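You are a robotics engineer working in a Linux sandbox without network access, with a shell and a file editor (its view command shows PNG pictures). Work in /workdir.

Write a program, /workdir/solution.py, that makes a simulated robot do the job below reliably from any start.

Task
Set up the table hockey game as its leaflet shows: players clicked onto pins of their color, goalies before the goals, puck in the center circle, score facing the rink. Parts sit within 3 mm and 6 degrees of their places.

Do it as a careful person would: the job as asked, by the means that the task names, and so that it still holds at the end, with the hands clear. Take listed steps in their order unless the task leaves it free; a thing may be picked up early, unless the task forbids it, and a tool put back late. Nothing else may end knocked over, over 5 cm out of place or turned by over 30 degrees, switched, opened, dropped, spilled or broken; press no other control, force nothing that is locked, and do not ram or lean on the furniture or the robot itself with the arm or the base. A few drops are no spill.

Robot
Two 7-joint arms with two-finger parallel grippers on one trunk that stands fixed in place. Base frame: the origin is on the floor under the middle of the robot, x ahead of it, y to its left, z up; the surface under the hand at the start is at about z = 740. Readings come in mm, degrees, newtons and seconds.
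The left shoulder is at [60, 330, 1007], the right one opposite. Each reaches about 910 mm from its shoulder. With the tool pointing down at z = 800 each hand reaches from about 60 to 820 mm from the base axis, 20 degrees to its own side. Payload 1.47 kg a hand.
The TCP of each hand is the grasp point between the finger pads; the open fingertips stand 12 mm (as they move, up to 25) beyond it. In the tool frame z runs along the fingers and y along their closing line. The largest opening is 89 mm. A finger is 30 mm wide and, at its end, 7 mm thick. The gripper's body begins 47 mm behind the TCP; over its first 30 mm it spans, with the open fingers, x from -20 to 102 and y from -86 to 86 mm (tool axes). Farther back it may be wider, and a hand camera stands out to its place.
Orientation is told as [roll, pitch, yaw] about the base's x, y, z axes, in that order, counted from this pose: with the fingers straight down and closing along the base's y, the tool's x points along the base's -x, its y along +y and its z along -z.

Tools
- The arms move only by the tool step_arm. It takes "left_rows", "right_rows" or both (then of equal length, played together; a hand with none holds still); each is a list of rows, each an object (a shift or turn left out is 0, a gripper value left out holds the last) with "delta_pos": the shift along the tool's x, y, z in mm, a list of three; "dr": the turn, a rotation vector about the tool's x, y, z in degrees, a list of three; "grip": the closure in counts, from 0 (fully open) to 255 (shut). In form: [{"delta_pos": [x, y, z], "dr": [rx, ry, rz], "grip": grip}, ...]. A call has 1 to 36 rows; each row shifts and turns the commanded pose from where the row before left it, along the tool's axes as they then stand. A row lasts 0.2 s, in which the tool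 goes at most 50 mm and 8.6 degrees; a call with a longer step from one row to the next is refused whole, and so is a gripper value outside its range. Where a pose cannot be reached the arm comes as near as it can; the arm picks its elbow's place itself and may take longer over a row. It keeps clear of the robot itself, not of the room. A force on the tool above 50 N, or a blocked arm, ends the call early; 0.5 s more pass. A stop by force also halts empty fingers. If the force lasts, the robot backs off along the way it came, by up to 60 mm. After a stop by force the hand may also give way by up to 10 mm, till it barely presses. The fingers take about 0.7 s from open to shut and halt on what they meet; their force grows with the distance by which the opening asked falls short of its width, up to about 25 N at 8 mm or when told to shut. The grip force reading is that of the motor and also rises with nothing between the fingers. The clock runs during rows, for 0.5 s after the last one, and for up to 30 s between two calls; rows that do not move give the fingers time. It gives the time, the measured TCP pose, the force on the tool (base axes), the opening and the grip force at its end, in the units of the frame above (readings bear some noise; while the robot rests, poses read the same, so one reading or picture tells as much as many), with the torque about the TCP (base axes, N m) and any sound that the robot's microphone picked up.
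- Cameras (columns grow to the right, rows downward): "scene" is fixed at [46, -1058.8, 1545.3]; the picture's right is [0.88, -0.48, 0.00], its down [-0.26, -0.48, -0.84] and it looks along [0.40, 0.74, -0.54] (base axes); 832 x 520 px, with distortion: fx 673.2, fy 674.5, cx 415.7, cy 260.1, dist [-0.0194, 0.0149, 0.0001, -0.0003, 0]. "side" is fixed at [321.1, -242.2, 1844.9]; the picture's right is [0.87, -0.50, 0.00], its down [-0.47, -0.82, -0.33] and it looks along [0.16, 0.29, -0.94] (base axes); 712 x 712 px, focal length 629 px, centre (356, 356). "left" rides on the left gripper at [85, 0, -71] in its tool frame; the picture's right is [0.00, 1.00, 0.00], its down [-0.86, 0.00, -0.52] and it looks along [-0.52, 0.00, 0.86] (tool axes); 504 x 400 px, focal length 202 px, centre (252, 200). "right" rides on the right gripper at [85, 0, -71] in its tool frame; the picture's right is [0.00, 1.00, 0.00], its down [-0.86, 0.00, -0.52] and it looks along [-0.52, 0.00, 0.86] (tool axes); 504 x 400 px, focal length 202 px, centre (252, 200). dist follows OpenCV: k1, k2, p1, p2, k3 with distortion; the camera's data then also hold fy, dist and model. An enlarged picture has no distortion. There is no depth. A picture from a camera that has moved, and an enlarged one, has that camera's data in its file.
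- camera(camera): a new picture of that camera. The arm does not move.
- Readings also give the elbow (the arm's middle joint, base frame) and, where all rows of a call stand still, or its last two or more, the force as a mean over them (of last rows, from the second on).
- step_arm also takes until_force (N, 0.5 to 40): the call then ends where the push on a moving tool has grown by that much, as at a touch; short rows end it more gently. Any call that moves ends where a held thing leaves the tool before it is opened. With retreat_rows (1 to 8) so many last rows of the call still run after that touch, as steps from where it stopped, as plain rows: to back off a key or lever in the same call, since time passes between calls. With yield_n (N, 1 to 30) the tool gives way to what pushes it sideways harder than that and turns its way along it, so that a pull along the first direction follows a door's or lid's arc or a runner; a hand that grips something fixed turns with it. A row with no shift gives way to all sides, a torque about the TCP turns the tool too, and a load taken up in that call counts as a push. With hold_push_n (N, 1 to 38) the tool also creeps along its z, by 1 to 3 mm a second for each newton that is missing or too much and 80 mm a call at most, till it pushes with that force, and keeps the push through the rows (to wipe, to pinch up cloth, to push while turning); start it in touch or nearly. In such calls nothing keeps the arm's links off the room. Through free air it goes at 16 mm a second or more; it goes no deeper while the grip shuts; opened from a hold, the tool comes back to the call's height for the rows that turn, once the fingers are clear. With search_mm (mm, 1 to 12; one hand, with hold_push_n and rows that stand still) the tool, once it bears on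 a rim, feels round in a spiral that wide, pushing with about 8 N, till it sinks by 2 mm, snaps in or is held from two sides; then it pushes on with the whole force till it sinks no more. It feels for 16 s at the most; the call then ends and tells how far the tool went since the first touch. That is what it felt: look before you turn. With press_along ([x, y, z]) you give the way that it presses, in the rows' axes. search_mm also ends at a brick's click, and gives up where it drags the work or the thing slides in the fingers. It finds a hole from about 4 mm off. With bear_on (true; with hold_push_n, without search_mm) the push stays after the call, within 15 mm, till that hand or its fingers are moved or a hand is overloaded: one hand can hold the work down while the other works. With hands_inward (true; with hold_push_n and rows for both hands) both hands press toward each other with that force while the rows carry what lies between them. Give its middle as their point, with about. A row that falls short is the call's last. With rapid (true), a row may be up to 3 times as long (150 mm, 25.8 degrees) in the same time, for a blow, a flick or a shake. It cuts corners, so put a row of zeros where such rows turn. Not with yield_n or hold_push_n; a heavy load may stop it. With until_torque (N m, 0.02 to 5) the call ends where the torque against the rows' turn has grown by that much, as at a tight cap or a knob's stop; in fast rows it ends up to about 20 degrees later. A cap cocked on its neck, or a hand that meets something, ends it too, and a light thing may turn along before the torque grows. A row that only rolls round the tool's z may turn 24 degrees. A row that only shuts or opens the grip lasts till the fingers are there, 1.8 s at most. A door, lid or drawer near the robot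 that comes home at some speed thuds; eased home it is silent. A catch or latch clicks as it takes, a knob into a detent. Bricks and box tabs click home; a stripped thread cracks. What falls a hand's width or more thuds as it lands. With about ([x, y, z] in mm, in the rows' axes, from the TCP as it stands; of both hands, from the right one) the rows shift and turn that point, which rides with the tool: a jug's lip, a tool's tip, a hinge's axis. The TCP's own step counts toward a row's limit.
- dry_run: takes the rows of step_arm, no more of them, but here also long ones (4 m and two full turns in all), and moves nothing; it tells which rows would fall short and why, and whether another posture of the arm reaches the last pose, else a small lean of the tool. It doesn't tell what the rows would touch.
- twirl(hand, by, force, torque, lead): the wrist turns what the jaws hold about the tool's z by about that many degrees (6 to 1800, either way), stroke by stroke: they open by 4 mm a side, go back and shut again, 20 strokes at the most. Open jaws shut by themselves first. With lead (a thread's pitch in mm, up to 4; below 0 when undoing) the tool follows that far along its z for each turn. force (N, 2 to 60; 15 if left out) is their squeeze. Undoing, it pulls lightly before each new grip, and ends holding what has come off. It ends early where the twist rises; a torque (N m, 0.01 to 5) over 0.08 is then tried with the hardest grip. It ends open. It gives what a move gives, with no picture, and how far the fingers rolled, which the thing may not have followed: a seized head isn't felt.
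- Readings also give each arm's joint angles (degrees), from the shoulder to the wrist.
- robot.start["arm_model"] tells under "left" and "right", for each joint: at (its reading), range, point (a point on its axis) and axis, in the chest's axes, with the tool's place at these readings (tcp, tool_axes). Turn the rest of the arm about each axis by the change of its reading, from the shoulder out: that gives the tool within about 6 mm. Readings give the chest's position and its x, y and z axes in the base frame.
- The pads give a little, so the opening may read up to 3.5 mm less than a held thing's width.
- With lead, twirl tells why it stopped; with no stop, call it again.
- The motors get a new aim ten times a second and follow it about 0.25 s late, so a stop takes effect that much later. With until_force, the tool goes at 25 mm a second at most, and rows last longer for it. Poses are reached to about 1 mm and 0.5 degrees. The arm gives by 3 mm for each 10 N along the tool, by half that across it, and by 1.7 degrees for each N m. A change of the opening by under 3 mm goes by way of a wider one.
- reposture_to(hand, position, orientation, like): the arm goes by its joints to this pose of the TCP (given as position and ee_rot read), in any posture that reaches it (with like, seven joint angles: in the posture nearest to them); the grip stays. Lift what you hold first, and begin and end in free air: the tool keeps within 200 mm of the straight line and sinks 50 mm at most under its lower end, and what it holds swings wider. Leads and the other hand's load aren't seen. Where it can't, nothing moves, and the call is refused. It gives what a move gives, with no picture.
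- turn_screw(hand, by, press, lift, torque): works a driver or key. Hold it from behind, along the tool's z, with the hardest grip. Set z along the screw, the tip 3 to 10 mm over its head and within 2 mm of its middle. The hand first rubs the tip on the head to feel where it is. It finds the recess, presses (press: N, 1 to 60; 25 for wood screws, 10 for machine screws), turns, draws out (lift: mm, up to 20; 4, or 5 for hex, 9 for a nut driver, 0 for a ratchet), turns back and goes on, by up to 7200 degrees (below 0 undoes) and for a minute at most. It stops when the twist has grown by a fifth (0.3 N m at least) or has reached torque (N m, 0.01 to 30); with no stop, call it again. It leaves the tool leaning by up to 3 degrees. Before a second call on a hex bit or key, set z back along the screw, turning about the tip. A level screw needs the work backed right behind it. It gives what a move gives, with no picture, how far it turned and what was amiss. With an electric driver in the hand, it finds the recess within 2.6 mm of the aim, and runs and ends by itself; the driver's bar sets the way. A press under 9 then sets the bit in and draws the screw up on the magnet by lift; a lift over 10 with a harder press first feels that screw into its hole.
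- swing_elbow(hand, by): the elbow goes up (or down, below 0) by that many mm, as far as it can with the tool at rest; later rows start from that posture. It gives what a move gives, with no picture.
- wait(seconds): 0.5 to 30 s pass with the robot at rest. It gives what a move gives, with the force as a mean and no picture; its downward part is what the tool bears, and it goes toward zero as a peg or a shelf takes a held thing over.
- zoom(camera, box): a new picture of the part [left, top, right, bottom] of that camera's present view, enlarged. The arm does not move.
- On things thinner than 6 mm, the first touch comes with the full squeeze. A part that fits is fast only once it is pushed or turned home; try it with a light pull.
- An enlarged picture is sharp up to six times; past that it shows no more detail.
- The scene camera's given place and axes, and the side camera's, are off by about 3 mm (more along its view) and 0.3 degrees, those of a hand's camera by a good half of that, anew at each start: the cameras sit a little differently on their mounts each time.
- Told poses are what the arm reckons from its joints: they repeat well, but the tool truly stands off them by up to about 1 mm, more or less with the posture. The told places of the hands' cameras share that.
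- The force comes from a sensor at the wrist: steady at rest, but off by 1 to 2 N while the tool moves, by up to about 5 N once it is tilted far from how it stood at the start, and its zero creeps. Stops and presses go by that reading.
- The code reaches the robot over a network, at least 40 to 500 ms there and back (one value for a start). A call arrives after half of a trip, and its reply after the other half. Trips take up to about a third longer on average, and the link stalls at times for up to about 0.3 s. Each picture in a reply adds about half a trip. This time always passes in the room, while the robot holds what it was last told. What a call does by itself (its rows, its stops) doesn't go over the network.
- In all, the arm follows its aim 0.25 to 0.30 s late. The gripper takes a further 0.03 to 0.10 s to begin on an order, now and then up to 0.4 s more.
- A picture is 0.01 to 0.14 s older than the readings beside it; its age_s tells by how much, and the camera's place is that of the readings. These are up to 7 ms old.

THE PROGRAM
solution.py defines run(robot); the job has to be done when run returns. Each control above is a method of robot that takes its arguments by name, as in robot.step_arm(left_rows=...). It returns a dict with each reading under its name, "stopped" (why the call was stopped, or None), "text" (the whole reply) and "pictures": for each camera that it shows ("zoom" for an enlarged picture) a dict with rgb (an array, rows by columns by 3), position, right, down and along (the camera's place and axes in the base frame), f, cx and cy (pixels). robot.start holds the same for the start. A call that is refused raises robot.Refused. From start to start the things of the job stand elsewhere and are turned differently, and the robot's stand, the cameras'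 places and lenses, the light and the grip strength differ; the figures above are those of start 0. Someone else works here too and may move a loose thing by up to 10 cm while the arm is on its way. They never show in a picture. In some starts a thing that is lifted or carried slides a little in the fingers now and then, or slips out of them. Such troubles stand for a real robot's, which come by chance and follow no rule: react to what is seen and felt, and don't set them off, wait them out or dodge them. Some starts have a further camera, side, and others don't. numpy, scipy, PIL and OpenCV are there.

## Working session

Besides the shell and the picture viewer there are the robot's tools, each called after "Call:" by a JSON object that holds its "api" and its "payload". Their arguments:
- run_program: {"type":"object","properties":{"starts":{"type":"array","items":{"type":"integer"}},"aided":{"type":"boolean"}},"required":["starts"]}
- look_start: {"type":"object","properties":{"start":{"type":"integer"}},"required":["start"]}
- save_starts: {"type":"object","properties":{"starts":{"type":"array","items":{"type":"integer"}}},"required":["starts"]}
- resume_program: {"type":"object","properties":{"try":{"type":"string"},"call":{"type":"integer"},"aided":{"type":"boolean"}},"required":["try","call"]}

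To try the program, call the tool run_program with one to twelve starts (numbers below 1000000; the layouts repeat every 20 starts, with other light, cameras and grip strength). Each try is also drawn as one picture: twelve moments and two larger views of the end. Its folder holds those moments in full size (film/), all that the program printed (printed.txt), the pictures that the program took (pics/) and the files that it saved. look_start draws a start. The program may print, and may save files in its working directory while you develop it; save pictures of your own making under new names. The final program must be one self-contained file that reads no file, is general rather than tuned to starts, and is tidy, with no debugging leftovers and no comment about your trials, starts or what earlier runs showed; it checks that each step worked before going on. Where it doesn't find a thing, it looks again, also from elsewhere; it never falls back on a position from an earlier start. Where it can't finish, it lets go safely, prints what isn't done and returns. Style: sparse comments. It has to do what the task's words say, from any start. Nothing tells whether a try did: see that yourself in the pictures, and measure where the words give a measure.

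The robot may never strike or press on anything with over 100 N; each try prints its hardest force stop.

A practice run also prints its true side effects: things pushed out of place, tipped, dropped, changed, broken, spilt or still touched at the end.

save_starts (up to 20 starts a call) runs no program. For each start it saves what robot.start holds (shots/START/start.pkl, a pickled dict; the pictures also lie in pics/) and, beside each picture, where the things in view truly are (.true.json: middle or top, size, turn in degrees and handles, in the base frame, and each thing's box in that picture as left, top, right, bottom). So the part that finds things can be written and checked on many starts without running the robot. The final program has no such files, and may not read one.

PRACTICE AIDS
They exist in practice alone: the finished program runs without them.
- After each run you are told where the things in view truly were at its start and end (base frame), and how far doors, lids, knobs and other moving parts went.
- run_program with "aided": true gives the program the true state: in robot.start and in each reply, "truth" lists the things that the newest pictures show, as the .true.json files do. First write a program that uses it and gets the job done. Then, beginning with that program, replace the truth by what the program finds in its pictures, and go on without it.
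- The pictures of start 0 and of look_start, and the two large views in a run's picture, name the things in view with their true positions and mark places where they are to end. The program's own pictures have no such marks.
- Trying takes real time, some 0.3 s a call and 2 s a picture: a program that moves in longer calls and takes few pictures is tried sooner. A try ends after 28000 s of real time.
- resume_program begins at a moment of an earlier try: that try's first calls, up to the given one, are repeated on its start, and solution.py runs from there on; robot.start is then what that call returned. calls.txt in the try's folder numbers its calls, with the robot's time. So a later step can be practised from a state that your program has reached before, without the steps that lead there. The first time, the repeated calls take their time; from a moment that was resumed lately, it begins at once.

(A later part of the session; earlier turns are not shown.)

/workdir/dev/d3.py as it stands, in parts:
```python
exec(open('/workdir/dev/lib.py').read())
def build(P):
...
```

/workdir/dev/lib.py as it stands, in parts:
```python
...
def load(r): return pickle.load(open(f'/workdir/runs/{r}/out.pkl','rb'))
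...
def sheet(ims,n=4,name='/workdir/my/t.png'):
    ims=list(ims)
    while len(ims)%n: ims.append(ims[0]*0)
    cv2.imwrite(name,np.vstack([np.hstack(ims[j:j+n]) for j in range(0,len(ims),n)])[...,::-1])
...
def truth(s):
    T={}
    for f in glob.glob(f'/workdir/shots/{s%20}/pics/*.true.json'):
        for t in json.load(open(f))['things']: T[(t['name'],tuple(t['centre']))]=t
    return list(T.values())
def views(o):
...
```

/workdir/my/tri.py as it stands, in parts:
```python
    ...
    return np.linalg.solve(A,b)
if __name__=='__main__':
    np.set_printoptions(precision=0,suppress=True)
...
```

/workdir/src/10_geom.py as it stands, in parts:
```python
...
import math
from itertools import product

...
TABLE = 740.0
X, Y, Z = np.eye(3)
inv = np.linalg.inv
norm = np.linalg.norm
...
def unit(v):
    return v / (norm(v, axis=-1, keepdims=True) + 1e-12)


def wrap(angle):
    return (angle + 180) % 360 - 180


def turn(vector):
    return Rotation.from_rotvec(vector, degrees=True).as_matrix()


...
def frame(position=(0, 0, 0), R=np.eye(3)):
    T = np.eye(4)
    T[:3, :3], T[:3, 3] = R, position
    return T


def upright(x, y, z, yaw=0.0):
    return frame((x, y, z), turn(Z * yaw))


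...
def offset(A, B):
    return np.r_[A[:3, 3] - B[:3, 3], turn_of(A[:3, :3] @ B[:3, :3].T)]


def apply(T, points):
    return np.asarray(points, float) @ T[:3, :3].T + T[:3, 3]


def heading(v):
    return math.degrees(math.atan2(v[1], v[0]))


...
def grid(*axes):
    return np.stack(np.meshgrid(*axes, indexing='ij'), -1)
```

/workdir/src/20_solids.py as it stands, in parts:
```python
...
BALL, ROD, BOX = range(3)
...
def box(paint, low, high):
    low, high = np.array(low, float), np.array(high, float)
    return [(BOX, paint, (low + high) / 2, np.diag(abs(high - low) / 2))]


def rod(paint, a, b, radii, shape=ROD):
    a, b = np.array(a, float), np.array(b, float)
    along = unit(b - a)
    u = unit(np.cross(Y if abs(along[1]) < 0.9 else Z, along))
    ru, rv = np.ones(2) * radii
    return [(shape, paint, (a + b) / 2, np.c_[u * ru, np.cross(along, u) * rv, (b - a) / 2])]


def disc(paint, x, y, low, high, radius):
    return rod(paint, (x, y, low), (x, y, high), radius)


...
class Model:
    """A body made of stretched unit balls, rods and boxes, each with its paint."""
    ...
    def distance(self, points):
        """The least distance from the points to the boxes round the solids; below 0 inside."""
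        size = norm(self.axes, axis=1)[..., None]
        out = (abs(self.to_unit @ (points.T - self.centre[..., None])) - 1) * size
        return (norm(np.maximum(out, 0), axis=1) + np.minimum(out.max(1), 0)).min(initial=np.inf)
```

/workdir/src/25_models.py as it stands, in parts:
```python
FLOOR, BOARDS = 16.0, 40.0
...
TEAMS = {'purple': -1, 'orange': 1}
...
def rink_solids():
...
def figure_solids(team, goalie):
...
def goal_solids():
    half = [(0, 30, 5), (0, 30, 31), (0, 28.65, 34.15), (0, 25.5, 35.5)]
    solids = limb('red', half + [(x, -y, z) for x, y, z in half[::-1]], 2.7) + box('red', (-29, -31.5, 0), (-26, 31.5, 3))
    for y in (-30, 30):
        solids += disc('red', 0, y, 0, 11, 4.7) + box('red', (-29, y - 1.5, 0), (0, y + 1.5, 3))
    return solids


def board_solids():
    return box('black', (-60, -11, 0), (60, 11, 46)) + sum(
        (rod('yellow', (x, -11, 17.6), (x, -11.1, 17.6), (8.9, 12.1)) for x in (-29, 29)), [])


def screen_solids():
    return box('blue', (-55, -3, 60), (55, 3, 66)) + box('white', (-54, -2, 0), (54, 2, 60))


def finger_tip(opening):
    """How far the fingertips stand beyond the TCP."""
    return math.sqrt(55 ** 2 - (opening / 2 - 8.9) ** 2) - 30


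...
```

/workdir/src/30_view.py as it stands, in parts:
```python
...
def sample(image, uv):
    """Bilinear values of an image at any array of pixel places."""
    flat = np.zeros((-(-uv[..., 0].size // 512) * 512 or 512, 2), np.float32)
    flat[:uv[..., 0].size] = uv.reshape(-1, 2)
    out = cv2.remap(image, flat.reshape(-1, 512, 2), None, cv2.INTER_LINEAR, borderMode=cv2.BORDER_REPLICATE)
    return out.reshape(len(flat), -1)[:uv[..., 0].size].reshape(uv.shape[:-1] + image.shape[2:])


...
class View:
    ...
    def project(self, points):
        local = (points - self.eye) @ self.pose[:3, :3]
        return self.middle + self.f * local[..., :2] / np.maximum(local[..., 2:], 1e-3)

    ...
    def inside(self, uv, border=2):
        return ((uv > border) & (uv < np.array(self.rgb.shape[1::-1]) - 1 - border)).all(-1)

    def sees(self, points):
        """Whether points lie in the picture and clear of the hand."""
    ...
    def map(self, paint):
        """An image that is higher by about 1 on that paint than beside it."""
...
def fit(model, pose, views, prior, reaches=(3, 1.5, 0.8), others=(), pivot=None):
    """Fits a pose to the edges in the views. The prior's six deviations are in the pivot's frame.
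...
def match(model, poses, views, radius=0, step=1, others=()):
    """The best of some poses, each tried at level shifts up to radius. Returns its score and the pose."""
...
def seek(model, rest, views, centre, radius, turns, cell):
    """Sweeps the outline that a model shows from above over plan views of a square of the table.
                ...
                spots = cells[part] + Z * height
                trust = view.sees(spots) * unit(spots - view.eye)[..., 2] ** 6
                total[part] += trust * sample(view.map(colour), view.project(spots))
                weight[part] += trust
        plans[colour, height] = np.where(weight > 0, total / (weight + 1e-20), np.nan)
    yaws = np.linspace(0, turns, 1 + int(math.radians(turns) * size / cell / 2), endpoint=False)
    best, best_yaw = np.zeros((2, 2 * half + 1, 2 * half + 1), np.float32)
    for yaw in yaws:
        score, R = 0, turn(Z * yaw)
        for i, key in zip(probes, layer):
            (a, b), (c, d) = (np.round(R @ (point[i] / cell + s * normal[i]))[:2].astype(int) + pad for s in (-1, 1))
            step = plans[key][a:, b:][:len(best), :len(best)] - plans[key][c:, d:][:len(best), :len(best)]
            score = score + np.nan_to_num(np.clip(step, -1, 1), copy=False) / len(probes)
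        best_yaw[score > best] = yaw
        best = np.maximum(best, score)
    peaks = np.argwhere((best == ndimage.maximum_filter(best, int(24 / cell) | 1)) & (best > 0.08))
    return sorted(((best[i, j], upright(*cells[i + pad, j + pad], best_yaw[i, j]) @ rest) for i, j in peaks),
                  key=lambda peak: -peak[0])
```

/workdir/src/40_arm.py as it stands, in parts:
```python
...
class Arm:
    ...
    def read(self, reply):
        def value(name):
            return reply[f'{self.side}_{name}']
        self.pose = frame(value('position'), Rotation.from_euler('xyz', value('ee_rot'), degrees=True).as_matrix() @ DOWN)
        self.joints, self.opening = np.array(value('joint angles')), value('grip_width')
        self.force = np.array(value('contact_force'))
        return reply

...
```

Call:
{"api": "run_program", "payload": {"starts": [44,34,36,23], "aided": true}}

```text
start 44: the program ran to its end; ended at 115 s after 82 calls; force stops 0; side effects: none; picture: runs/016_start44/film.png
truly, at the start (base frame, mm): toy goal middle [683.0, 110.0, 759.0], turned 131.0 degrees; end screen middle [573.0, 145.0, 778.0], turned -90.0 degrees; scoreboard post middle [579.0, -514.0, 795.0], turned -99.0 degrees; toy goal middle [739.0, -443.0, 759.0], turned 107.0 degrees; end screen middle [523.0, 145.0, 778.0], turned -90.0 degrees; scoreboard post middle [587.0, -459.0, 795.0], turned -99.0 degrees; toy scoreboard middle [689.0, -550.0, 763.0], turned -160.0 degrees; toy puck middle [341.0, 90.0, 745.0], turned -23.0 degrees; purple toy goalie middle [427.0, 208.0, 772.0], turned 32.0 degrees; purple toy skater middle [628.0, 184.0, 772.0], turned 21.0 degrees; purple toy skater middle [793.0, 157.0, 772.0], turned -10.0 degrees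; purple toy skater middle [400.0, 83.0, 772.0], turned 83.0 degrees; purple toy skater middle [292.0, 130.0, 772.0], turned 15.0 degrees; purple toy skater middle [372.0, 186.0, 772.0], turned -3.0 degrees; orange toy goalie middle [346.0, -502.0, 772.0], turned 169.0 degrees; orange toy skater middle [560.0, -611.0, 772.0], turned 109.0 degrees
truly, at the end (base frame, mm): toy goal middle [683.0, 110.0, 759.0], turned 131.0 degrees; end screen middle [573.0, 145.0, 778.0], turned -90.0 degrees; scoreboard post middle [579.0, -514.0, 795.0], turned -99.0 degrees; toy goal middle [739.0, -443.0, 759.0], turned 107.0 degrees; end screen middle [523.0, 145.0, 778.0], turned -90.0 degrees; scoreboard post middle [587.0, -459.0, 795.0], turned -99.0 degrees; toy scoreboard middle [689.0, -550.0, 763.0], turned -160.0 degrees; toy puck middle [341.0, 90.0, 745.0], turned -23.0 degrees; purple toy goalie middle [427.0, 208.0, 772.0], turned 32.0 degrees; purple toy skater middle [628.0, 184.0, 772.0], turned 21.0 degrees; purple toy skater middle [793.0, 157.0, 772.0], turned -10.0 degrees; purple toy skater middle [400.0, 83.0, 772.0], turned 83.0 degrees; purple toy skater middle [292.0, 130.0, 772.0], turned 15.0 degrees; purple toy skater middle [372.0, 186.0, 772.0], turned -3.0 degrees; orange toy goalie middle [346.0, -502.0, 772.0], turned 169.0 degrees; orange toy skater middle [560.0, -611.0, 772.0], turned 109.0 degrees
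[0.26, 0.14]
rink [ 469.1 -169.6  740. ] yaw -90.1 lean 0.0 [-0.34 -0.26 -3.69 -0.1   0.07  0.12] rms 0.284 0.44 [ 0.06 -0.06]
rink [ 469.5 -170.6  740. ] yaw -90.2 lean 0.0 [-0.39 -0.03  2.84  0.04  0.11  0.06] rms 0.273 0.38 [ 0.09 -0.07]

start 34: the program ran to its end; ended at 141 s after 82 calls; force stops 0; side effects: none; picture: runs/016_start34/film.png
truly, at the start (base frame, mm): toy goal middle [490.0, 195.0, 759.0], turned -125.0 degrees; end screen middle [644.0, 256.0, 778.0], turned -86.0 degrees; scoreboard post middle [683.0, -405.0, 795.0], turned -90.0 degrees; toy goal middle [458.0, -338.0, 759.0], turned 114.0 degrees; end screen middle [594.0, 253.0, 778.0], turned -86.0 degrees; scoreboard post middle [684.0, -349.0, 795.0], turned -90.0 degrees; toy scoreboard middle [632.0, -385.0, 763.0], turned -88.0 degrees; toy puck middle [301.0, 111.0, 745.0], turned -38.0 degrees; purple toy goalie middle [502.0, 280.0, 772.0], turned -5.0 degrees; purple toy skater middle [326.0, -19.0, 772.0], turned 167.0 degrees; purple toy skater middle [739.0, 296.0, 772.0], turned -31.0 degrees; purple toy skater middle [365.0, 178.0, 772.0], turned 59.0 degrees; purple toy skater middle [412.0, 258.0, 772.0], turned 126.0 degrees; purple toy skater middle [341.0, 328.0, 772.0], turned -106.0 degrees; orange toy goalie middle [351.0, -196.0, 772.0], turned 63.0 degrees; orange toy skater middle [456.0, -508.0, 772.0], turned 101.0 degrees
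truly, at the end (base frame, mm): toy goal middle [490.0, 195.0, 759.0], turned -125.0 degrees; end screen middle [644.0, 256.0, 778.0], turned -86.0 degrees; scoreboard post middle [683.0, -405.0, 795.0], turned -90.0 degrees; toy goal middle [458.0, -338.0, 759.0], turned 114.0 degrees; end screen middle [594.0, 253.0, 778.0], turned -86.0 degrees; scoreboard post middle [684.0, -349.0, 795.0], turned -90.0 degrees; toy scoreboard middle [632.0, -385.0, 763.0], turned -88.0 degrees; toy puck middle [301.0, 111.0, 745.0], turned -38.0 degrees; purple toy goalie middle [502.0, 280.0, 772.0], turned -5.0 degrees; purple toy skater middle [326.0, -19.0, 772.0], turned 167.0 degrees; purple toy skater middle [739.0, 296.0, 772.0], turned -31.0 degrees; purple toy skater middle [365.0, 178.0, 772.0], turned 59.0 degrees; purple toy skater middle [412.0, 258.0, 772.0], turned 126.0 degrees; purple toy skater middle [341.0, 328.0, 772.0], turned -106.0 degrees; orange toy goalie middle [351.0, -196.0, 772.0], turned 63.0 degrees; orange toy skater middle [456.0, -508.0, 772.0], turned 101.0 degrees
[0.32, 0.16]
rink [519.8 -69.5 740. ] yaw -90.1 lean 0.0 [-0.3  -0.74 -0.03  0.1   0.05  0.11] rms 0.264 0.44 [-0.04  0.04]
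rink [520.7 -70.2 740. ] yaw -89.9 lean 0.0 [0.52 1.37 0.16 0.14 0.09 0.03] rms 0.361 0.33 [-0.02  0.02]

start 36: the program ran to its end; ended at 112 s after 82 calls; force stops 0; side effects: none; picture: runs/016_start36/film.png
truly, at the start (base frame, mm): toy goal middle [434.0, 270.0, 759.0], turned 166.0 degrees; end screen middle [565.0, 197.0, 778.0], turned -100.0 degrees; scoreboard post middle [673.0, -413.0, 795.0], turned -63.0 degrees; toy goal middle [477.0, -403.0, 759.0], turned -41.0 degrees; end screen middle [516.0, 205.0, 778.0], turned -100.0 degrees; scoreboard post middle [648.0, -363.0, 795.0], turned -63.0 degrees; toy scoreboard middle [558.0, -443.0, 763.0], turned -103.0 degrees; toy puck middle [253.0, 122.0, 745.0], turned 105.0 degrees; purple toy goalie middle [294.0, 56.0, 772.0], turned -25.0 degrees; purple toy skater middle [296.0, -32.0, 772.0], turned -130.0 degrees; purple toy skater middle [286.0, 233.0, 772.0], turned -28.0 degrees; purple toy skater middle [421.0, 174.0, 772.0], turned 164.0 degrees; purple toy skater middle [344.0, 132.0, 772.0], turned -125.0 degrees; purple toy skater middle [573.0, 314.0, 772.0], turned -31.0 degrees; orange toy goalie middle [619.0, -548.0, 772.0], turned -75.0 degrees; orange toy skater middle [267.0, -159.0, 772.0], turned 174.0 degrees
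truly, at the end (base frame, mm): toy goal middle [434.0, 270.0, 759.0], turned 166.0 degrees; end screen middle [565.0, 197.0, 778.0], turned -100.0 degrees; scoreboard post middle [673.0, -413.0, 795.0], turned -63.0 degrees; toy goal middle [477.0, -403.0, 759.0], turned -41.0 degrees; end screen middle [516.0, 205.0, 778.0], turned -100.0 degrees; scoreboard post middle [648.0, -363.0, 795.0], turned -63.0 degrees; toy scoreboard middle [558.0, -443.0, 763.0], turned -103.0 degrees; toy puck middle [253.0, 122.0, 745.0], turned 105.0 degrees; purple toy goalie middle [294.0, 56.0, 772.0], turned -25.0 degrees; purple toy skater middle [296.0, -32.0, 772.0], turned -130.0 degrees; purple toy skater middle [286.0, 233.0, 772.0], turned -28.0 degrees; purple toy skater middle [421.0, 174.0, 772.0], turned 164.0 degrees; purple toy skater middle [344.0, 132.0, 772.0], turned -125.0 degrees; purple toy skater middle [573.0, 314.0, 772.0], turned -31.0 degrees; orange toy goalie middle [619.0, -548.0, 772.0], turned -75.0 degrees; orange toy skater middle [267.0, -159.0, 772.0], turned 174.0 degrees
[0.33, 0.16]
rink [ 471.4 -120.   740. ] yaw -90.0 lean 0.0 [ 0.84  0.36 -1.67  0.06 -0.03 -0.09] rms 0.287 0.43 [ 0.06 -0.09]
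rink [ 470.7 -120.2  740. ] yaw -90.0 lean 0.0 [-0.96 -0.38  0.61  0.01 -0.01  0.1 ] rms 0.246 0.54 [ 0.03 -0.03]

start 23: the program ran to its end; ended at 110 s after 82 calls; force stops 0; side effects: none; picture: runs/016_start23/film.png
truly, at the start (base frame, mm): toy goal middle [517.0, 208.0, 759.0], turned -138.0 degrees; end screen middle [655.0, 195.0, 778.0], turned -96.0 degrees; scoreboard post middle [655.0, -483.0, 795.0], turned -90.0 degrees; toy goal middle [554.0, -519.0, 759.0], turned 172.0 degrees; end screen middle [606.0, 200.0, 778.0], turned -96.0 degrees; scoreboard post middle [655.0, -427.0, 795.0], turned -90.0 degrees; toy scoreboard middle [805.0, -379.0, 763.0], turned -14.0 degrees; toy puck middle [803.0, 190.0, 745.0], turned 138.0 degrees; purple toy goalie middle [627.0, 303.0, 772.0], turned -6.0 degrees; purple toy skater middle [815.0, 276.0, 772.0], turned -159.0 degrees; purple toy skater middle [348.0, 9.0, 772.0], turned -73.0 degrees; purple toy skater middle [351.0, 79.0, 772.0], turned 161.0 degrees; purple toy skater middle [444.0, 279.0, 772.0], turned 58.0 degrees; purple toy skater middle [337.0, 276.0, 772.0], turned 144.0 degrees; orange toy goalie middle [708.0, -358.0, 772.0], turned 145.0 degrees; orange toy skater middle [497.0, -375.0, 772.0], turned 124.0 degrees
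truly, at the end (base frame, mm): toy goal middle [517.0, 208.0, 759.0], turned -138.0 degrees; end screen middle [655.0, 195.0, 778.0], turned -96.0 degrees; scoreboard post middle [655.0, -483.0, 795.0], turned -90.0 degrees; toy goal middle [554.0, -519.0, 759.0], turned 172.0 degrees; end screen middle [606.0, 200.0, 778.0], turned -96.0 degrees; scoreboard post middle [655.0, -427.0, 795.0], turned -90.0 degrees; toy scoreboard middle [805.0, -379.0, 763.0], turned -14.0 degrees; toy puck middle [803.0, 190.0, 745.0], turned 138.0 degrees; purple toy goalie middle [627.0, 303.0, 772.0], turned -6.0 degrees; purple toy skater middle [815.0, 276.0, 772.0], turned -159.0 degrees; purple toy skater middle [348.0, 9.0, 772.0], turned -73.0 degrees; purple toy skater middle [351.0, 79.0, 772.0], turned 161.0 degrees; purple toy skater middle [444.0, 279.0, 772.0], turned 58.0 degrees; purple toy skater middle [337.0, 276.0, 772.0], turned 144.0 degrees; orange toy goalie middle [708.0, -358.0, 772.0], turned 145.0 degrees; orange toy skater middle [497.0, -375.0, 772.0], turned 124.0 degrees
[0.31, 0.14]
rink [ 520.8 -119.6  740. ] yaw -90.1 lean 0.0 [-0.18  0.03 -3.38  0.   -0.    0.04] rms 0.245 0.46 [ 0.04 -0.04]
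rink [ 520.4 -120.1  740. ] yaw -89.8 lean 0.0 [-0.51  1.79  4.9   0.2  -0.03 -0.02] rms 0.314 0.37 [ 0.08 -0.08]
```

```bash
cd /workdir/dev && cat > d4.py <<'EOF'
exec(open('/workdir/dev/lib.py').read())
def ortho(V,K,z,c=2.):
    g=grid(np.arange(520,-330,-c),np.arange(640,-760,-c),[0.])[:,:,0]+K[:3,3]+Z*z; t=0;w=1e-9
    for v in V:
        k=v.sees(g)*unit(g-v.eye)[...,2]**12; t=t+k[...,None]*sample(v.rgb,v.project(g)); w=w+k
    return np.clip(t/w[...,None]*1.3,0,255).astype('u1')
if __name__=='__main__':
  ims=[]
  for r in sys.argv[1:]:
    o=load(r); im=ortho([v for v in views(o) if abs(v.f-403)<2],o['rink'],0)
    for x in range(-300,520,100): cv2.putText(im,str(x),(0,(520-x)//2+4),0,.35,(0,255,0)); im[(520-x)//2,30::6]=(0,255,0)
    ims.append(im)
  sheet(ims,2)
EOF
python3 d4.py 016_start44 016_start34 016_start36 016_start23
```

```text
(no output)
```

View /workdir/my/t.png

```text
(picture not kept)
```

```bash
cd /workdir/dev && cat > d5.py <<'EOF'
exec(open('/workdir/dev/lib.py').read())
ims=[]
for r in sys.argv[1:]:
    o=load(r); p=o['rink'][:3,3]+(98,-533,20)
    V=[v for v in views(o) if abs(v.f-403)<2 and v.sees(p[None])[0]]; print(len(V))
    for v in (V*3)[:5]:
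        u=v.project(p); ims.append(cv2.getRectSubPix(v.rgb.astype('u1'),(340,300),tuple(map(float,u))))
sheet(ims,5)
EOF
python3 d5.py 016_start44 016_start34 016_start23
```

```text
3
3
3
```

View /workdir/my/t.png

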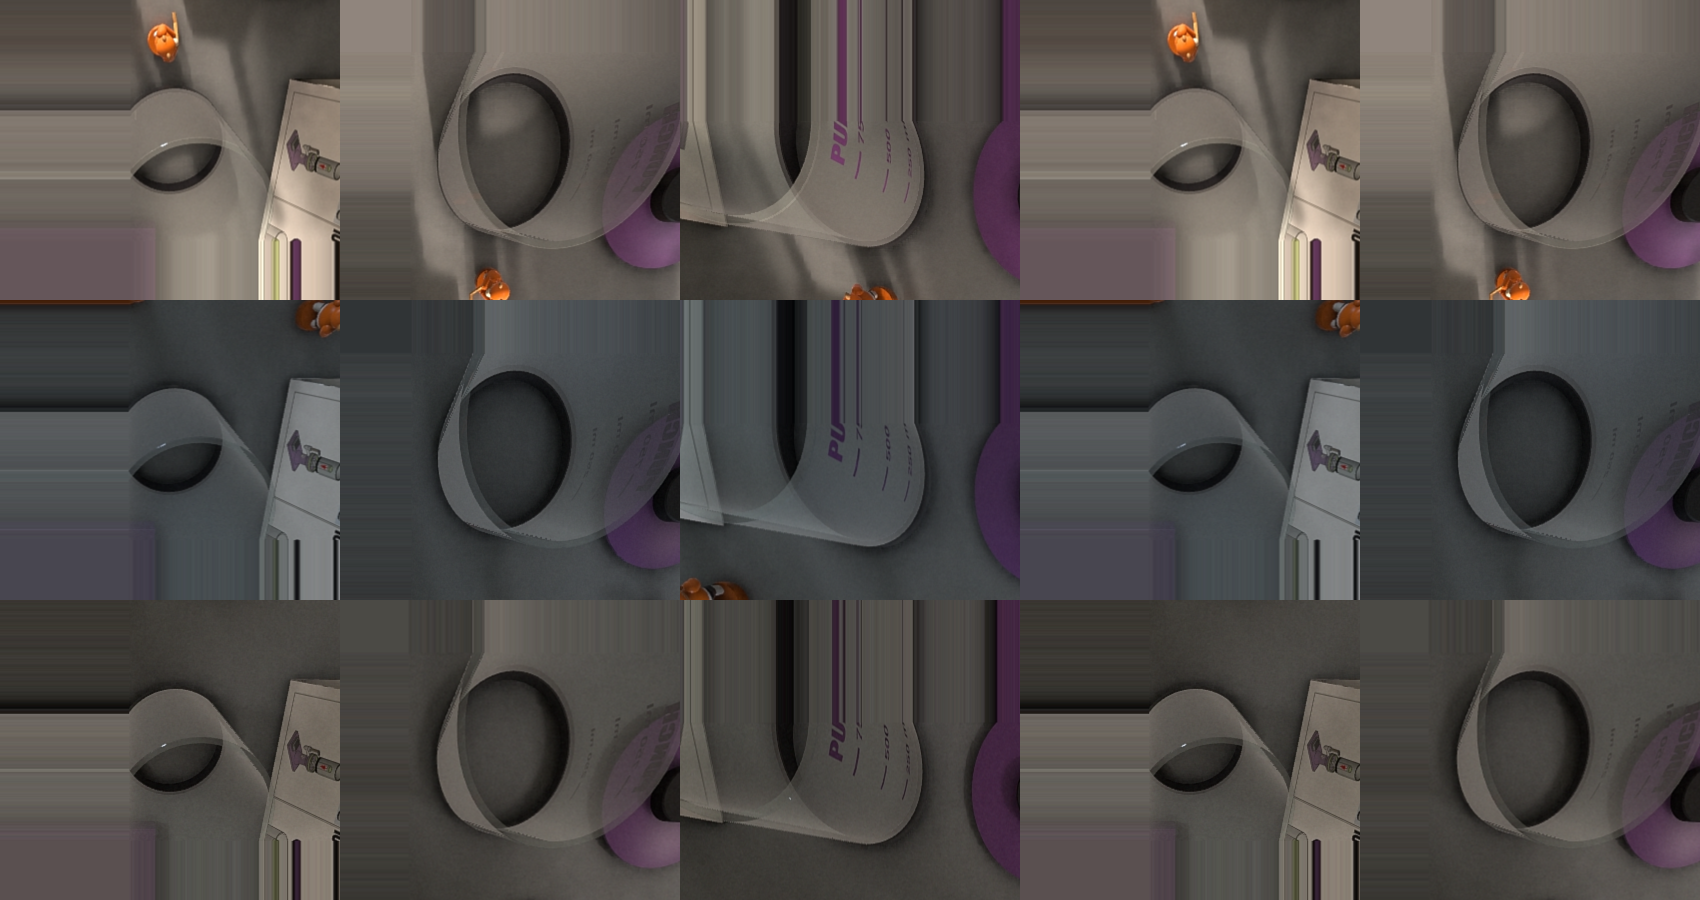

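```bash
cd /workdir && python3 - <<'EOF'
s=open('src/20_solids.py').read()
s=s.replace('''"""The least distance from the points to the boxes round the solids; below 0 inside."""''','''"""How far each point is from the boxes round the solids; below 0 inside."""''')
s=s.replace(".min(initial=np.inf)",".min(0)")
open('src/20_solids.py','w').write(s)
s=open('src/25_models.py').read()
s=s.replace("""box('red', (-29, y - 1.5, 0), (0, y + 1.5, 3))
    return solids""","""box('red', (-29, y - 1.5, 0), (0, y + 1.5, 3))
    for y in (-30, -10, 10, 30):
        solids += rod('none', (-3, y, 35), (-16, y, 31), 0.2) + rod('none', (-16, y, 31), (-28, y, 3), 0.2)
    return solids""")
s=s.replace("def finger_tip(opening):",'''def post_solids():
    return disc('steel', 0, 0, 0, 99.7, 5) + disc('white', 0, 0, 99.7, 100, 5)


def finger_tip(opening):''')
open('src/25_models.py','w').write(s)
s=open('src/30_view.py').read()
s=s.replace("""        score, R = 0, turn(Z * yaw)
""","""        total, count, R = 0, 0, turn(Z * yaw)
""").replace("""            score = score + np.nan_to_num(np.clip(step, -1, 1), copy=False) / len(probes)
""","""            seen = step == step
            total, count = total + np.where(seen, step.clip(-1, 1), 0), count + seen.astype(np.float32)
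        score = total / np.sqrt(np.maximum(count, 1) * len(probes))
""")
open('src/30_view.py','w').write(s)
EOF
cat > src/50_scene.py <<'EOF'
# ---------------------------------------------------------------- the things on the table

class Kind:
    """A sort of thing. It is sought on a grid of that cell through that many degrees, and counts as
    seen from that score on; tries are the turns that look alike from above, floor is where it stands."""

    def __init__(self, name, solids, cell, turns, tries=(0,), mark=0.3, floor=0):
        self.name, self.cell, self.turns, self.tries, self.mark = name, cell, turns, tries, mark
        self.model = Model(solids, 0.7 * cell)
        self.cloud = self.model.cloud(1.6 * cell)
        self.stand = upright(0, 0, TABLE + floor)
        low, high = self.cloud.min(0), self.cloud.max(0)
        self.middle, self.hull = (low + high) / 2, box('none', low, high)
        self.radius = norm(self.cloud[:, :2], axis=1).max()


RINK = Kind('rink', rink_solids(), 4, 360, mark=0.2)
RINK.cloud = RINK.cloud[RINK.cloud[:, 2] > FLOOR + 1]
LEAFLET = Kind('leaflet', rod('white', (0, 0, 0), (147, 0, 268), (1.5, 210), BOX), 7, 360, mark=0.45)
WALL = Kind('wall', box('none', (200, -900, 0), (210, 900, 600)), 12, 0)
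GLASS = Kind('glass', disc('white', 0, 0, 0, 166, 47.5) + disc('white', 0, 0, 0, 2, 48.5), 4, 0, mark=0.25)
POST_HOLDER = Kind('post holder', box('wood', (-49, -21.5, 0), (49, 21.5, 26)), 3, 180, mark=0.4)
SCREEN_HOLDER = Kind('screen holder', box('wood', (-70, -42.5, 0), (70, 42.5, 17)), 3, 180, mark=0.4)
GOAL = Kind('goal', goal_solids(), 2.5, 360, (0, 180), 0.25)
SKATER, GOALIE = ({team: Kind(f'{team} {role}', figure_solids(team, role == 'goalie'), 2.5, 360, range(0, 360, 24))
                   for team in TEAMS} for role in ('skater', 'goalie'))
PUCK = Kind('puck', disc('black', 0, 0, 0, 10, 11), 2, 0, mark=0.55)
SCREEN = Kind('end screen', screen_solids(), 2.5, 180, floor=5)
POST = Kind('post', post_solids(), 2, 0, floor=5)
BOARD = Kind('scoreboard', board_solids(), 3, 180, (0, 180))
# kinds that are sought together, and how many there are of each
STOCK = [{LEAFLET: 2}, {GLASS: 1}, {SCREEN: 2}, {SCREEN_HOLDER: 1}, {POST_HOLDER: 1}, {POST: 2}, {GOAL: 2},
         *({SKATER[team]: 5, GOALIE[team]: 1} for team in TEAMS), {BOARD: 1}, {PUCK: 1}]
HELD_BY = {POST: POST_HOLDER, SCREEN: SCREEN_HOLDER}


class Thing:
    def __init__(self, kind, pose):
        self.kind, self.pose = kind, pose

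    def middle(self):
        return apply(self.pose, self.kind.middle)

    def cloud(self):
        return apply(self.pose, self.kind.cloud)

    def gap(self, other):
        return cKDTree(other.cloud()).query(self.cloud(), distance_upper_bound=60)[0].min()

    def best_views(self, views):
        """The nearest views that show it."""
        if self.kind.radius > 150:
            return [v for v in views if v.sees(self.cloud()[::20]).any()]
        return sorted((v for v in views if v.sees(self.cloud()[::10]).mean() > 0.6),
                      key=lambda v: norm(v.eye - self.middle()))[:5]


class Scene:
    def __init__(self, rink):
        self.rink = Thing(RINK, rink)
        self.things = [self.rink]

    def all(self, *kinds):
        return [thing for thing in self.things if thing.kind in kinds]

    def blockers(self, thing):
        """The things that may hide a part of it."""
        return [(other.kind.model, other.pose) for other in self.things if other is not thing
                and other.kind not in (GLASS, WALL) and other.gap(thing) < 35]

    def recognise(self, kinds, guess, views):
        """The kind and pose that agree best with the views near a guess: score, thing."""
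        views, best = Thing(kinds[0], guess).best_views(views), (0, None)
        for kind in kinds if views else ():
            others = self.blockers(Thing(kind, guess)) if kind.turns < 360 else ()
            tries = [match(kind.model, [guess @ upright(0, 0, 0, yaw)], views, kind.cell, kind.cell, others)
                     for yaw in kind.tries]
            for _, pose in sorted(tries, key=lambda t: -t[0])[:3]:
                pose, share = fit(kind.model, pose, views, (3, 3, 0.1, 0, 0, 10 * bool(kind.turns)),
                                  np.array([1.5, 0.7, 0.35]) * kind.cell, others)
                score = min(match(kind.model, [pose], views, others=others)[0], share + 0.1)
                if score > best[0]:
                    best = score, Thing(kind, pose)
        return best

    def guesses(self, kind, views, centre, radius):
        if kind is POST:
            return [holder.pose @ frame((x, 0, 5)) for holder in self.all(POST_HOLDER) for x in (-28, 28)]
        return [pose for _, pose in seek(kind.model, kind.stand, views, centre, radius, kind.turns, kind.cell)]

    def fits_in(self, thing):
        """Whether it stands clear of what is known, and inside the wall."""
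        if any(apply(inv(wall.pose), thing.middle())[0] > 200 for wall in self.all(WALL)):
            return False
        return not any(thing.gap(other) < 2.5 or other.kind.radius < 150 and norm((thing.middle() - other.middle())[:2]) < 18
                       for other in self.things
                       if HELD_BY.get(thing.kind) is not other.kind and HELD_BY.get(other.kind) is not thing.kind)

    def find(self, views, centre, radius):
        """Adds the things that are still lacking and show in the views."""
        for stock in STOCK:
            def lacking():
                return [kind for kind, count in stock.items() if len(self.all(kind)) < count]
            if not lacking():
                continue
            kinds, count = lacking(), sum(stock.values()) - len(self.all(*stock))
            guesses = (pose for pose in self.guesses(kinds[0], views, centre, radius) if self.worth(kinds[0], pose))
            found = [self.recognise(kinds, pose, views) for pose in islice(guesses, count + (1 if len(stock) > 1 else 14))]
            for score, thing in sorted(found, key=lambda f: -f[0]):
                DEBUG(score, thing, self)
                if thing and score > thing.kind.mark and thing.kind in lacking() and self.fits_in(thing):
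                    self.things.append(thing)
            if not self.all(WALL) and self.all(LEAFLET):
                self.things.append(Thing(WALL, upright(*max(t.pose[0, 3] for t in self.all(LEAFLET)) * X[:2], TABLE)))

    def worth(self, kind, pose):
        thing = Thing(kind, pose)
        return all(norm((thing.middle() - other.middle())[:2]) > 18 for other in self.things
                   if other.kind not in HELD_BY and other.kind not in HELD_BY.values() or other.kind is kind) \
            and (abs(apply(inv(self.rink.pose), thing.middle())[:2]) > (210, 125)).any()
EOF
sed -i 's/^from itertools import product/from itertools import islice, product/' src/10_geom.py
cat > dev/d6.py <<'EOF'
exec(open('/workdir/dev/lib.py').read())
L={}
def DEBUG(s,t,sc):
    if t: L.setdefault(t.kind.name.replace('skater','').replace('goalie',''),[]).append((s,t))
for r in sys.argv[1:]:
    o=load(r); V=[v for v in views(o) if abs(v.f-403)<2]; K=o['rink']; tr=truth(int(r.split('start')[1])); L.clear()
    t0=time.time(); S=Scene(K); S.find(V,K[:3,3]+(50,-60,0),660); print(r,f'{time.time()-t0:.0f}s',len(S.things))
    for n,F in L.items():
        def tag(t):
            if t not in S.things: return f'x({(t.pose-K)[0,3]:.0f},{(t.pose-K)[1,3]:.0f})'
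            c=apply(t.pose,(2.2,-4.5,0) if n.strip() in TEAMS else (-12,0,0) if n=='goal' else (0,0,0))
            x=min(tr,key=lambda x:norm(x['centre'][:2]-c[:2])); d=norm(x['centre'][:2]-c[:2])
            if d>12 or 'holder' in n: return f'[{(t.pose-K)[0,3]:.0f},{(t.pose-K)[1,3]:.0f},{heading(t.pose[:3,0]):.0f}]'
            e=wrap(heading(t.pose[:3,0])-x['yaw']); e=0 if not t.kind.turns else (e+90)%180-90 if t.kind is SCREEN else e
            return f"[{d:.1f}mm {e:.0f}d{'' if t.kind.name.split()[-1] in x['name'] else ' WRONG'}]"
        k=sum(t in S.things for s,t in F)
        print('  ',n,' '.join(f'{s:.2f}{tag(t)}' for i,(s,t) in enumerate(F) if t in S.things or i<k+2))
    pickle.dump([(t.kind.name,t.pose) for t in S.things],open(f'/workdir/dev/lay{int(r.split("start")[1])%20}.pkl','wb'))
EOF
cd dev; (python3 d6.py 016_start44 016_start34 > a.txt &  python3 d6.py 016_start36 016_start23 > b.txt; wait); cat a.txt b.txt
```

```text
016_start44 51s 26
   leaflet 0.93[216,17,0] 0.88[203,-684,-0] 0.49x(403,-675) 0.47x(400,-675)
   glass 0.26x(260,-522) 0.15x(-150,71)
   end screen 0.42[1.5mm -0d] 0.30[0.9mm 0d] 0.04x(24,410) 0.02x(25,227)
   screen holder 0.63[78,316,90] 0.41x(99,316) 0.32x(78,266)
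   post holder 0.59[112,-316,82] 0.41x(73,335) 0.39x(73,294)
   post 0.60[1.1mm 0d] 0.58[1.1mm 0d]
   goal 0.60[1.3mm 0d] 0.58[1.1mm -0d] 0.17x(273,-285) 0.16x(208,-278)
   purple  0.58[1.8mm -0d] 0.56[1.6mm 0d] 0.55[1.6mm -2d] 0.55[0.9mm -1d] 0.54[1.6mm -4d] 0.52[0.6mm -1d]
   orange  0.60[-167,-130,-129] 0.58[-66,-247,26] 0.51[-0,-276,-164] 0.51[171,-98,-14] 0.50[1.5mm -1d] 0.50[1.9mm -0d]
   scoreboard 0.61[-540,-263,18] 0.60x(-488,-246) 0.57x(219,-379)
   puck 0.93[0.7mm 0d] 0.37x(443,205) 0.35x(421,99)
016_start34 50s 25
   leaflet 0.93[176,81,1] 0.85[204,-684,0] 0.85x(204,-684) 0.49x(398,-677)
   glass 0.30x(263,-522) 0.21x(263,-77)
   end screen 0.56[0.6mm -0d] 0.36[0.7mm -0d] 0.06x(152,319) 0.05x(98,333)
   screen holder 0.78[99,324,94] 0.49x(128,299) 0.37x(125,354)
   post holder 0.53x(121,305) 0.42[163,-306,90] 0.36x(118,343)
   post 0.64[0.2mm 0d] 0.56[0.5mm 0d]
   goal 0.59[1.1mm -0d] 0.57[0.3mm 0d] 0.19x(-57,-281) 0.16x(-45,-307)
   purple  0.66[0.4mm -1d] 0.57[1.6mm -1d] 0.54[0.6mm -1d] 0.51[1.1mm -2d] 0.49[1.2mm -1d] 0.47[1.4mm 0d] 0.27x(-68,-440)
   orange  0.66[164,-221,-7] 0.62[209,-425,75] 0.54[60,-406,133] 0.51[1.0mm -1d] 0.49[0.9mm -1d] 0.46[-185,-397,99] 0.09x(174,139)
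   scoreboard 0.36x(137,-89) 0.20x(136,-141)
   puck 0.73[0.8mm 0d] 0.33x(444,-541) 0.25x(-31,-525)
016_start36 51s 26
   leaflet 0.90[206,-685,0] 0.90x(206,-685) 0.86[183,58,-2] 0.83x(183,58)
   glass 0.18x(375,-522) 0.08x(-254,-96)
   end screen 0.48[0.5mm 0d] 0.39x(98,334) 0.32[0.7mm 0d] 0.30x(43,309)
   screen holder 0.70[70,322,80] 0.37x(61,271) 0.33x(49,325)
   post holder 0.64[190,-267,117] 0.46x(63,305) 0.42x(69,342)
   post 0.51[1.0mm 0d] 0.48[0.8mm 0d]
   goal 0.68[0.9mm -1d] 0.57[1.4mm -0d] 0.24x(5,377) 0.21x(-25,-254)
   purple  0.71[0.5mm -0d] 0.64[0.4mm -2d] 0.63[0.4mm -0d] 0.61[1.3mm -2d] 0.58[1.2mm -1d] 0.56[1.5mm -1d]
   orange  0.62[-91,-261,-67] 0.61[-190,-310,0] 0.60[153,-371,149] 0.54[-69,-430,46] 0.52[0.7mm -1d] 0.43[1.3mm -0d]
   scoreboard 0.61[0.7mm -0d] 0.41x(-492,371) 0.26x(397,-159)
   puck 0.91[0.8mm 0d] 0.36x(444,-540) 0.28x(369,171)
016_start23 50s 26
   leaflet 0.89[202,26,-4] 0.87[205,-685,0] 0.87x(205,-685) 0.52x(445,-675)
   glass 0.20x(239,-523) 0.15x(377,-523)
   end screen 0.55[1.2mm 0d] 0.49x(137,332) 0.46x(133,300) 0.38[0.5mm 0d]
   screen holder 0.74[111,318,84] 0.39x(135,288) 0.36x(89,320)
   post holder 0.62x(102,298) 0.62x(105,323) 0.46x(107,336) 0.45[136,-335,90]
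   post 0.61[0.9mm 0d] 0.59[0.9mm 0d]
   goal 0.61[0.7mm -0d] 0.46[0.4mm -1d] 0.16x(29,357) 0.12x(77,-404)
   purple  0.62[2.4mm -3d] 0.57[0.4mm -0d] 0.52[1.5mm -1d] 0.49[0.7mm -1d] 0.44[0.3mm -4d] 0.43[2.1mm 1d]
   orange  0.62[-146,-310,15] 0.61[2.7mm 0d] 0.60[2.3mm -1d] 0.59[190,-358,-18] 0.54[-62,-352,144] 0.47[-80,-422,-114] 0.09x(218,163)
   scoreboard 0.71[-535,-304,23] 0.68x(286,-259) 0.28x(137,145)
   puck 0.86[1.7mm 0d] 0.40x(437,206) 0.38x(168,-360)
```

```bash
cd /workdir/dev && cat > d5.py <<'EOF'
exec(open('/workdir/dev/lib.py').read())
ims=[]
for r in sys.argv[1:]:
    o=load(r); t=[t for t in truth(int(r[-2:])) if t['name']=='toy scoreboard'][0]; T=upright(*t['centre'][:2],740,t['yaw']); p=T[:3,3]+Z*23
    V=[v for v in views(o) if abs(v.f-403)<2 and v.sees(p[None])[0]]; print(len(V),[round(match(BOARD.model,[T],[v],2,1)[0],2) for v in V])
    F=seek(BOARD.model,BOARD.stand,V,p,90,180,3); print([(round(float(s),2),offset(P,T)[[0,1,5]].round()) for s,P in F[:4]])
    for v in (V*3)[:6]:
        u=v.project(p); ims.append(cv2.getRectSubPix((v.rgb*1.5).clip(0,255).astype('u1'),(260,260),tuple(map(float,u))))
sheet(ims,6)
EOF
python3 d5.py 016_start34 016_start44 015_start20 015_start28
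```

```text
6 [0.31, 0.48, 0.45, 0.45, 0.09, 0.44]
[(0.25, array([   9.,    9., -176.])), (0.25, array([   3.,   87., -103.])), (0.22, array([  6.,  48., 178.])), (0.22, array([  27.,   81., -109.]))]
5 [0.8, 0.51, 0.41, 0.42, 0.71]
[(0.44, array([   0.,    0., -178.])), (0.41, array([ 87., -78., 160.])), (0.4, array([ 45., -81., 160.])), (0.34, array([  24.,    9., -178.]))]
3 [0.95, 0.73, 0.58]
[(0.53, array([ 3.,  0., -1.])), (0.17, array([-90., -36.,  89.])), (0.16, array([63., 51., 78.])), (0.16, array([ 78., -57., 111.]))]
3 [0.29, 0.58, 0.27]
[(0.26, array([ 3.,  0., -1.])), (0.24, array([ 18.,   3., -18.])), (0.22, array([60., 33., 61.])), (0.19, array([ 24.,  45., -18.]))]
```

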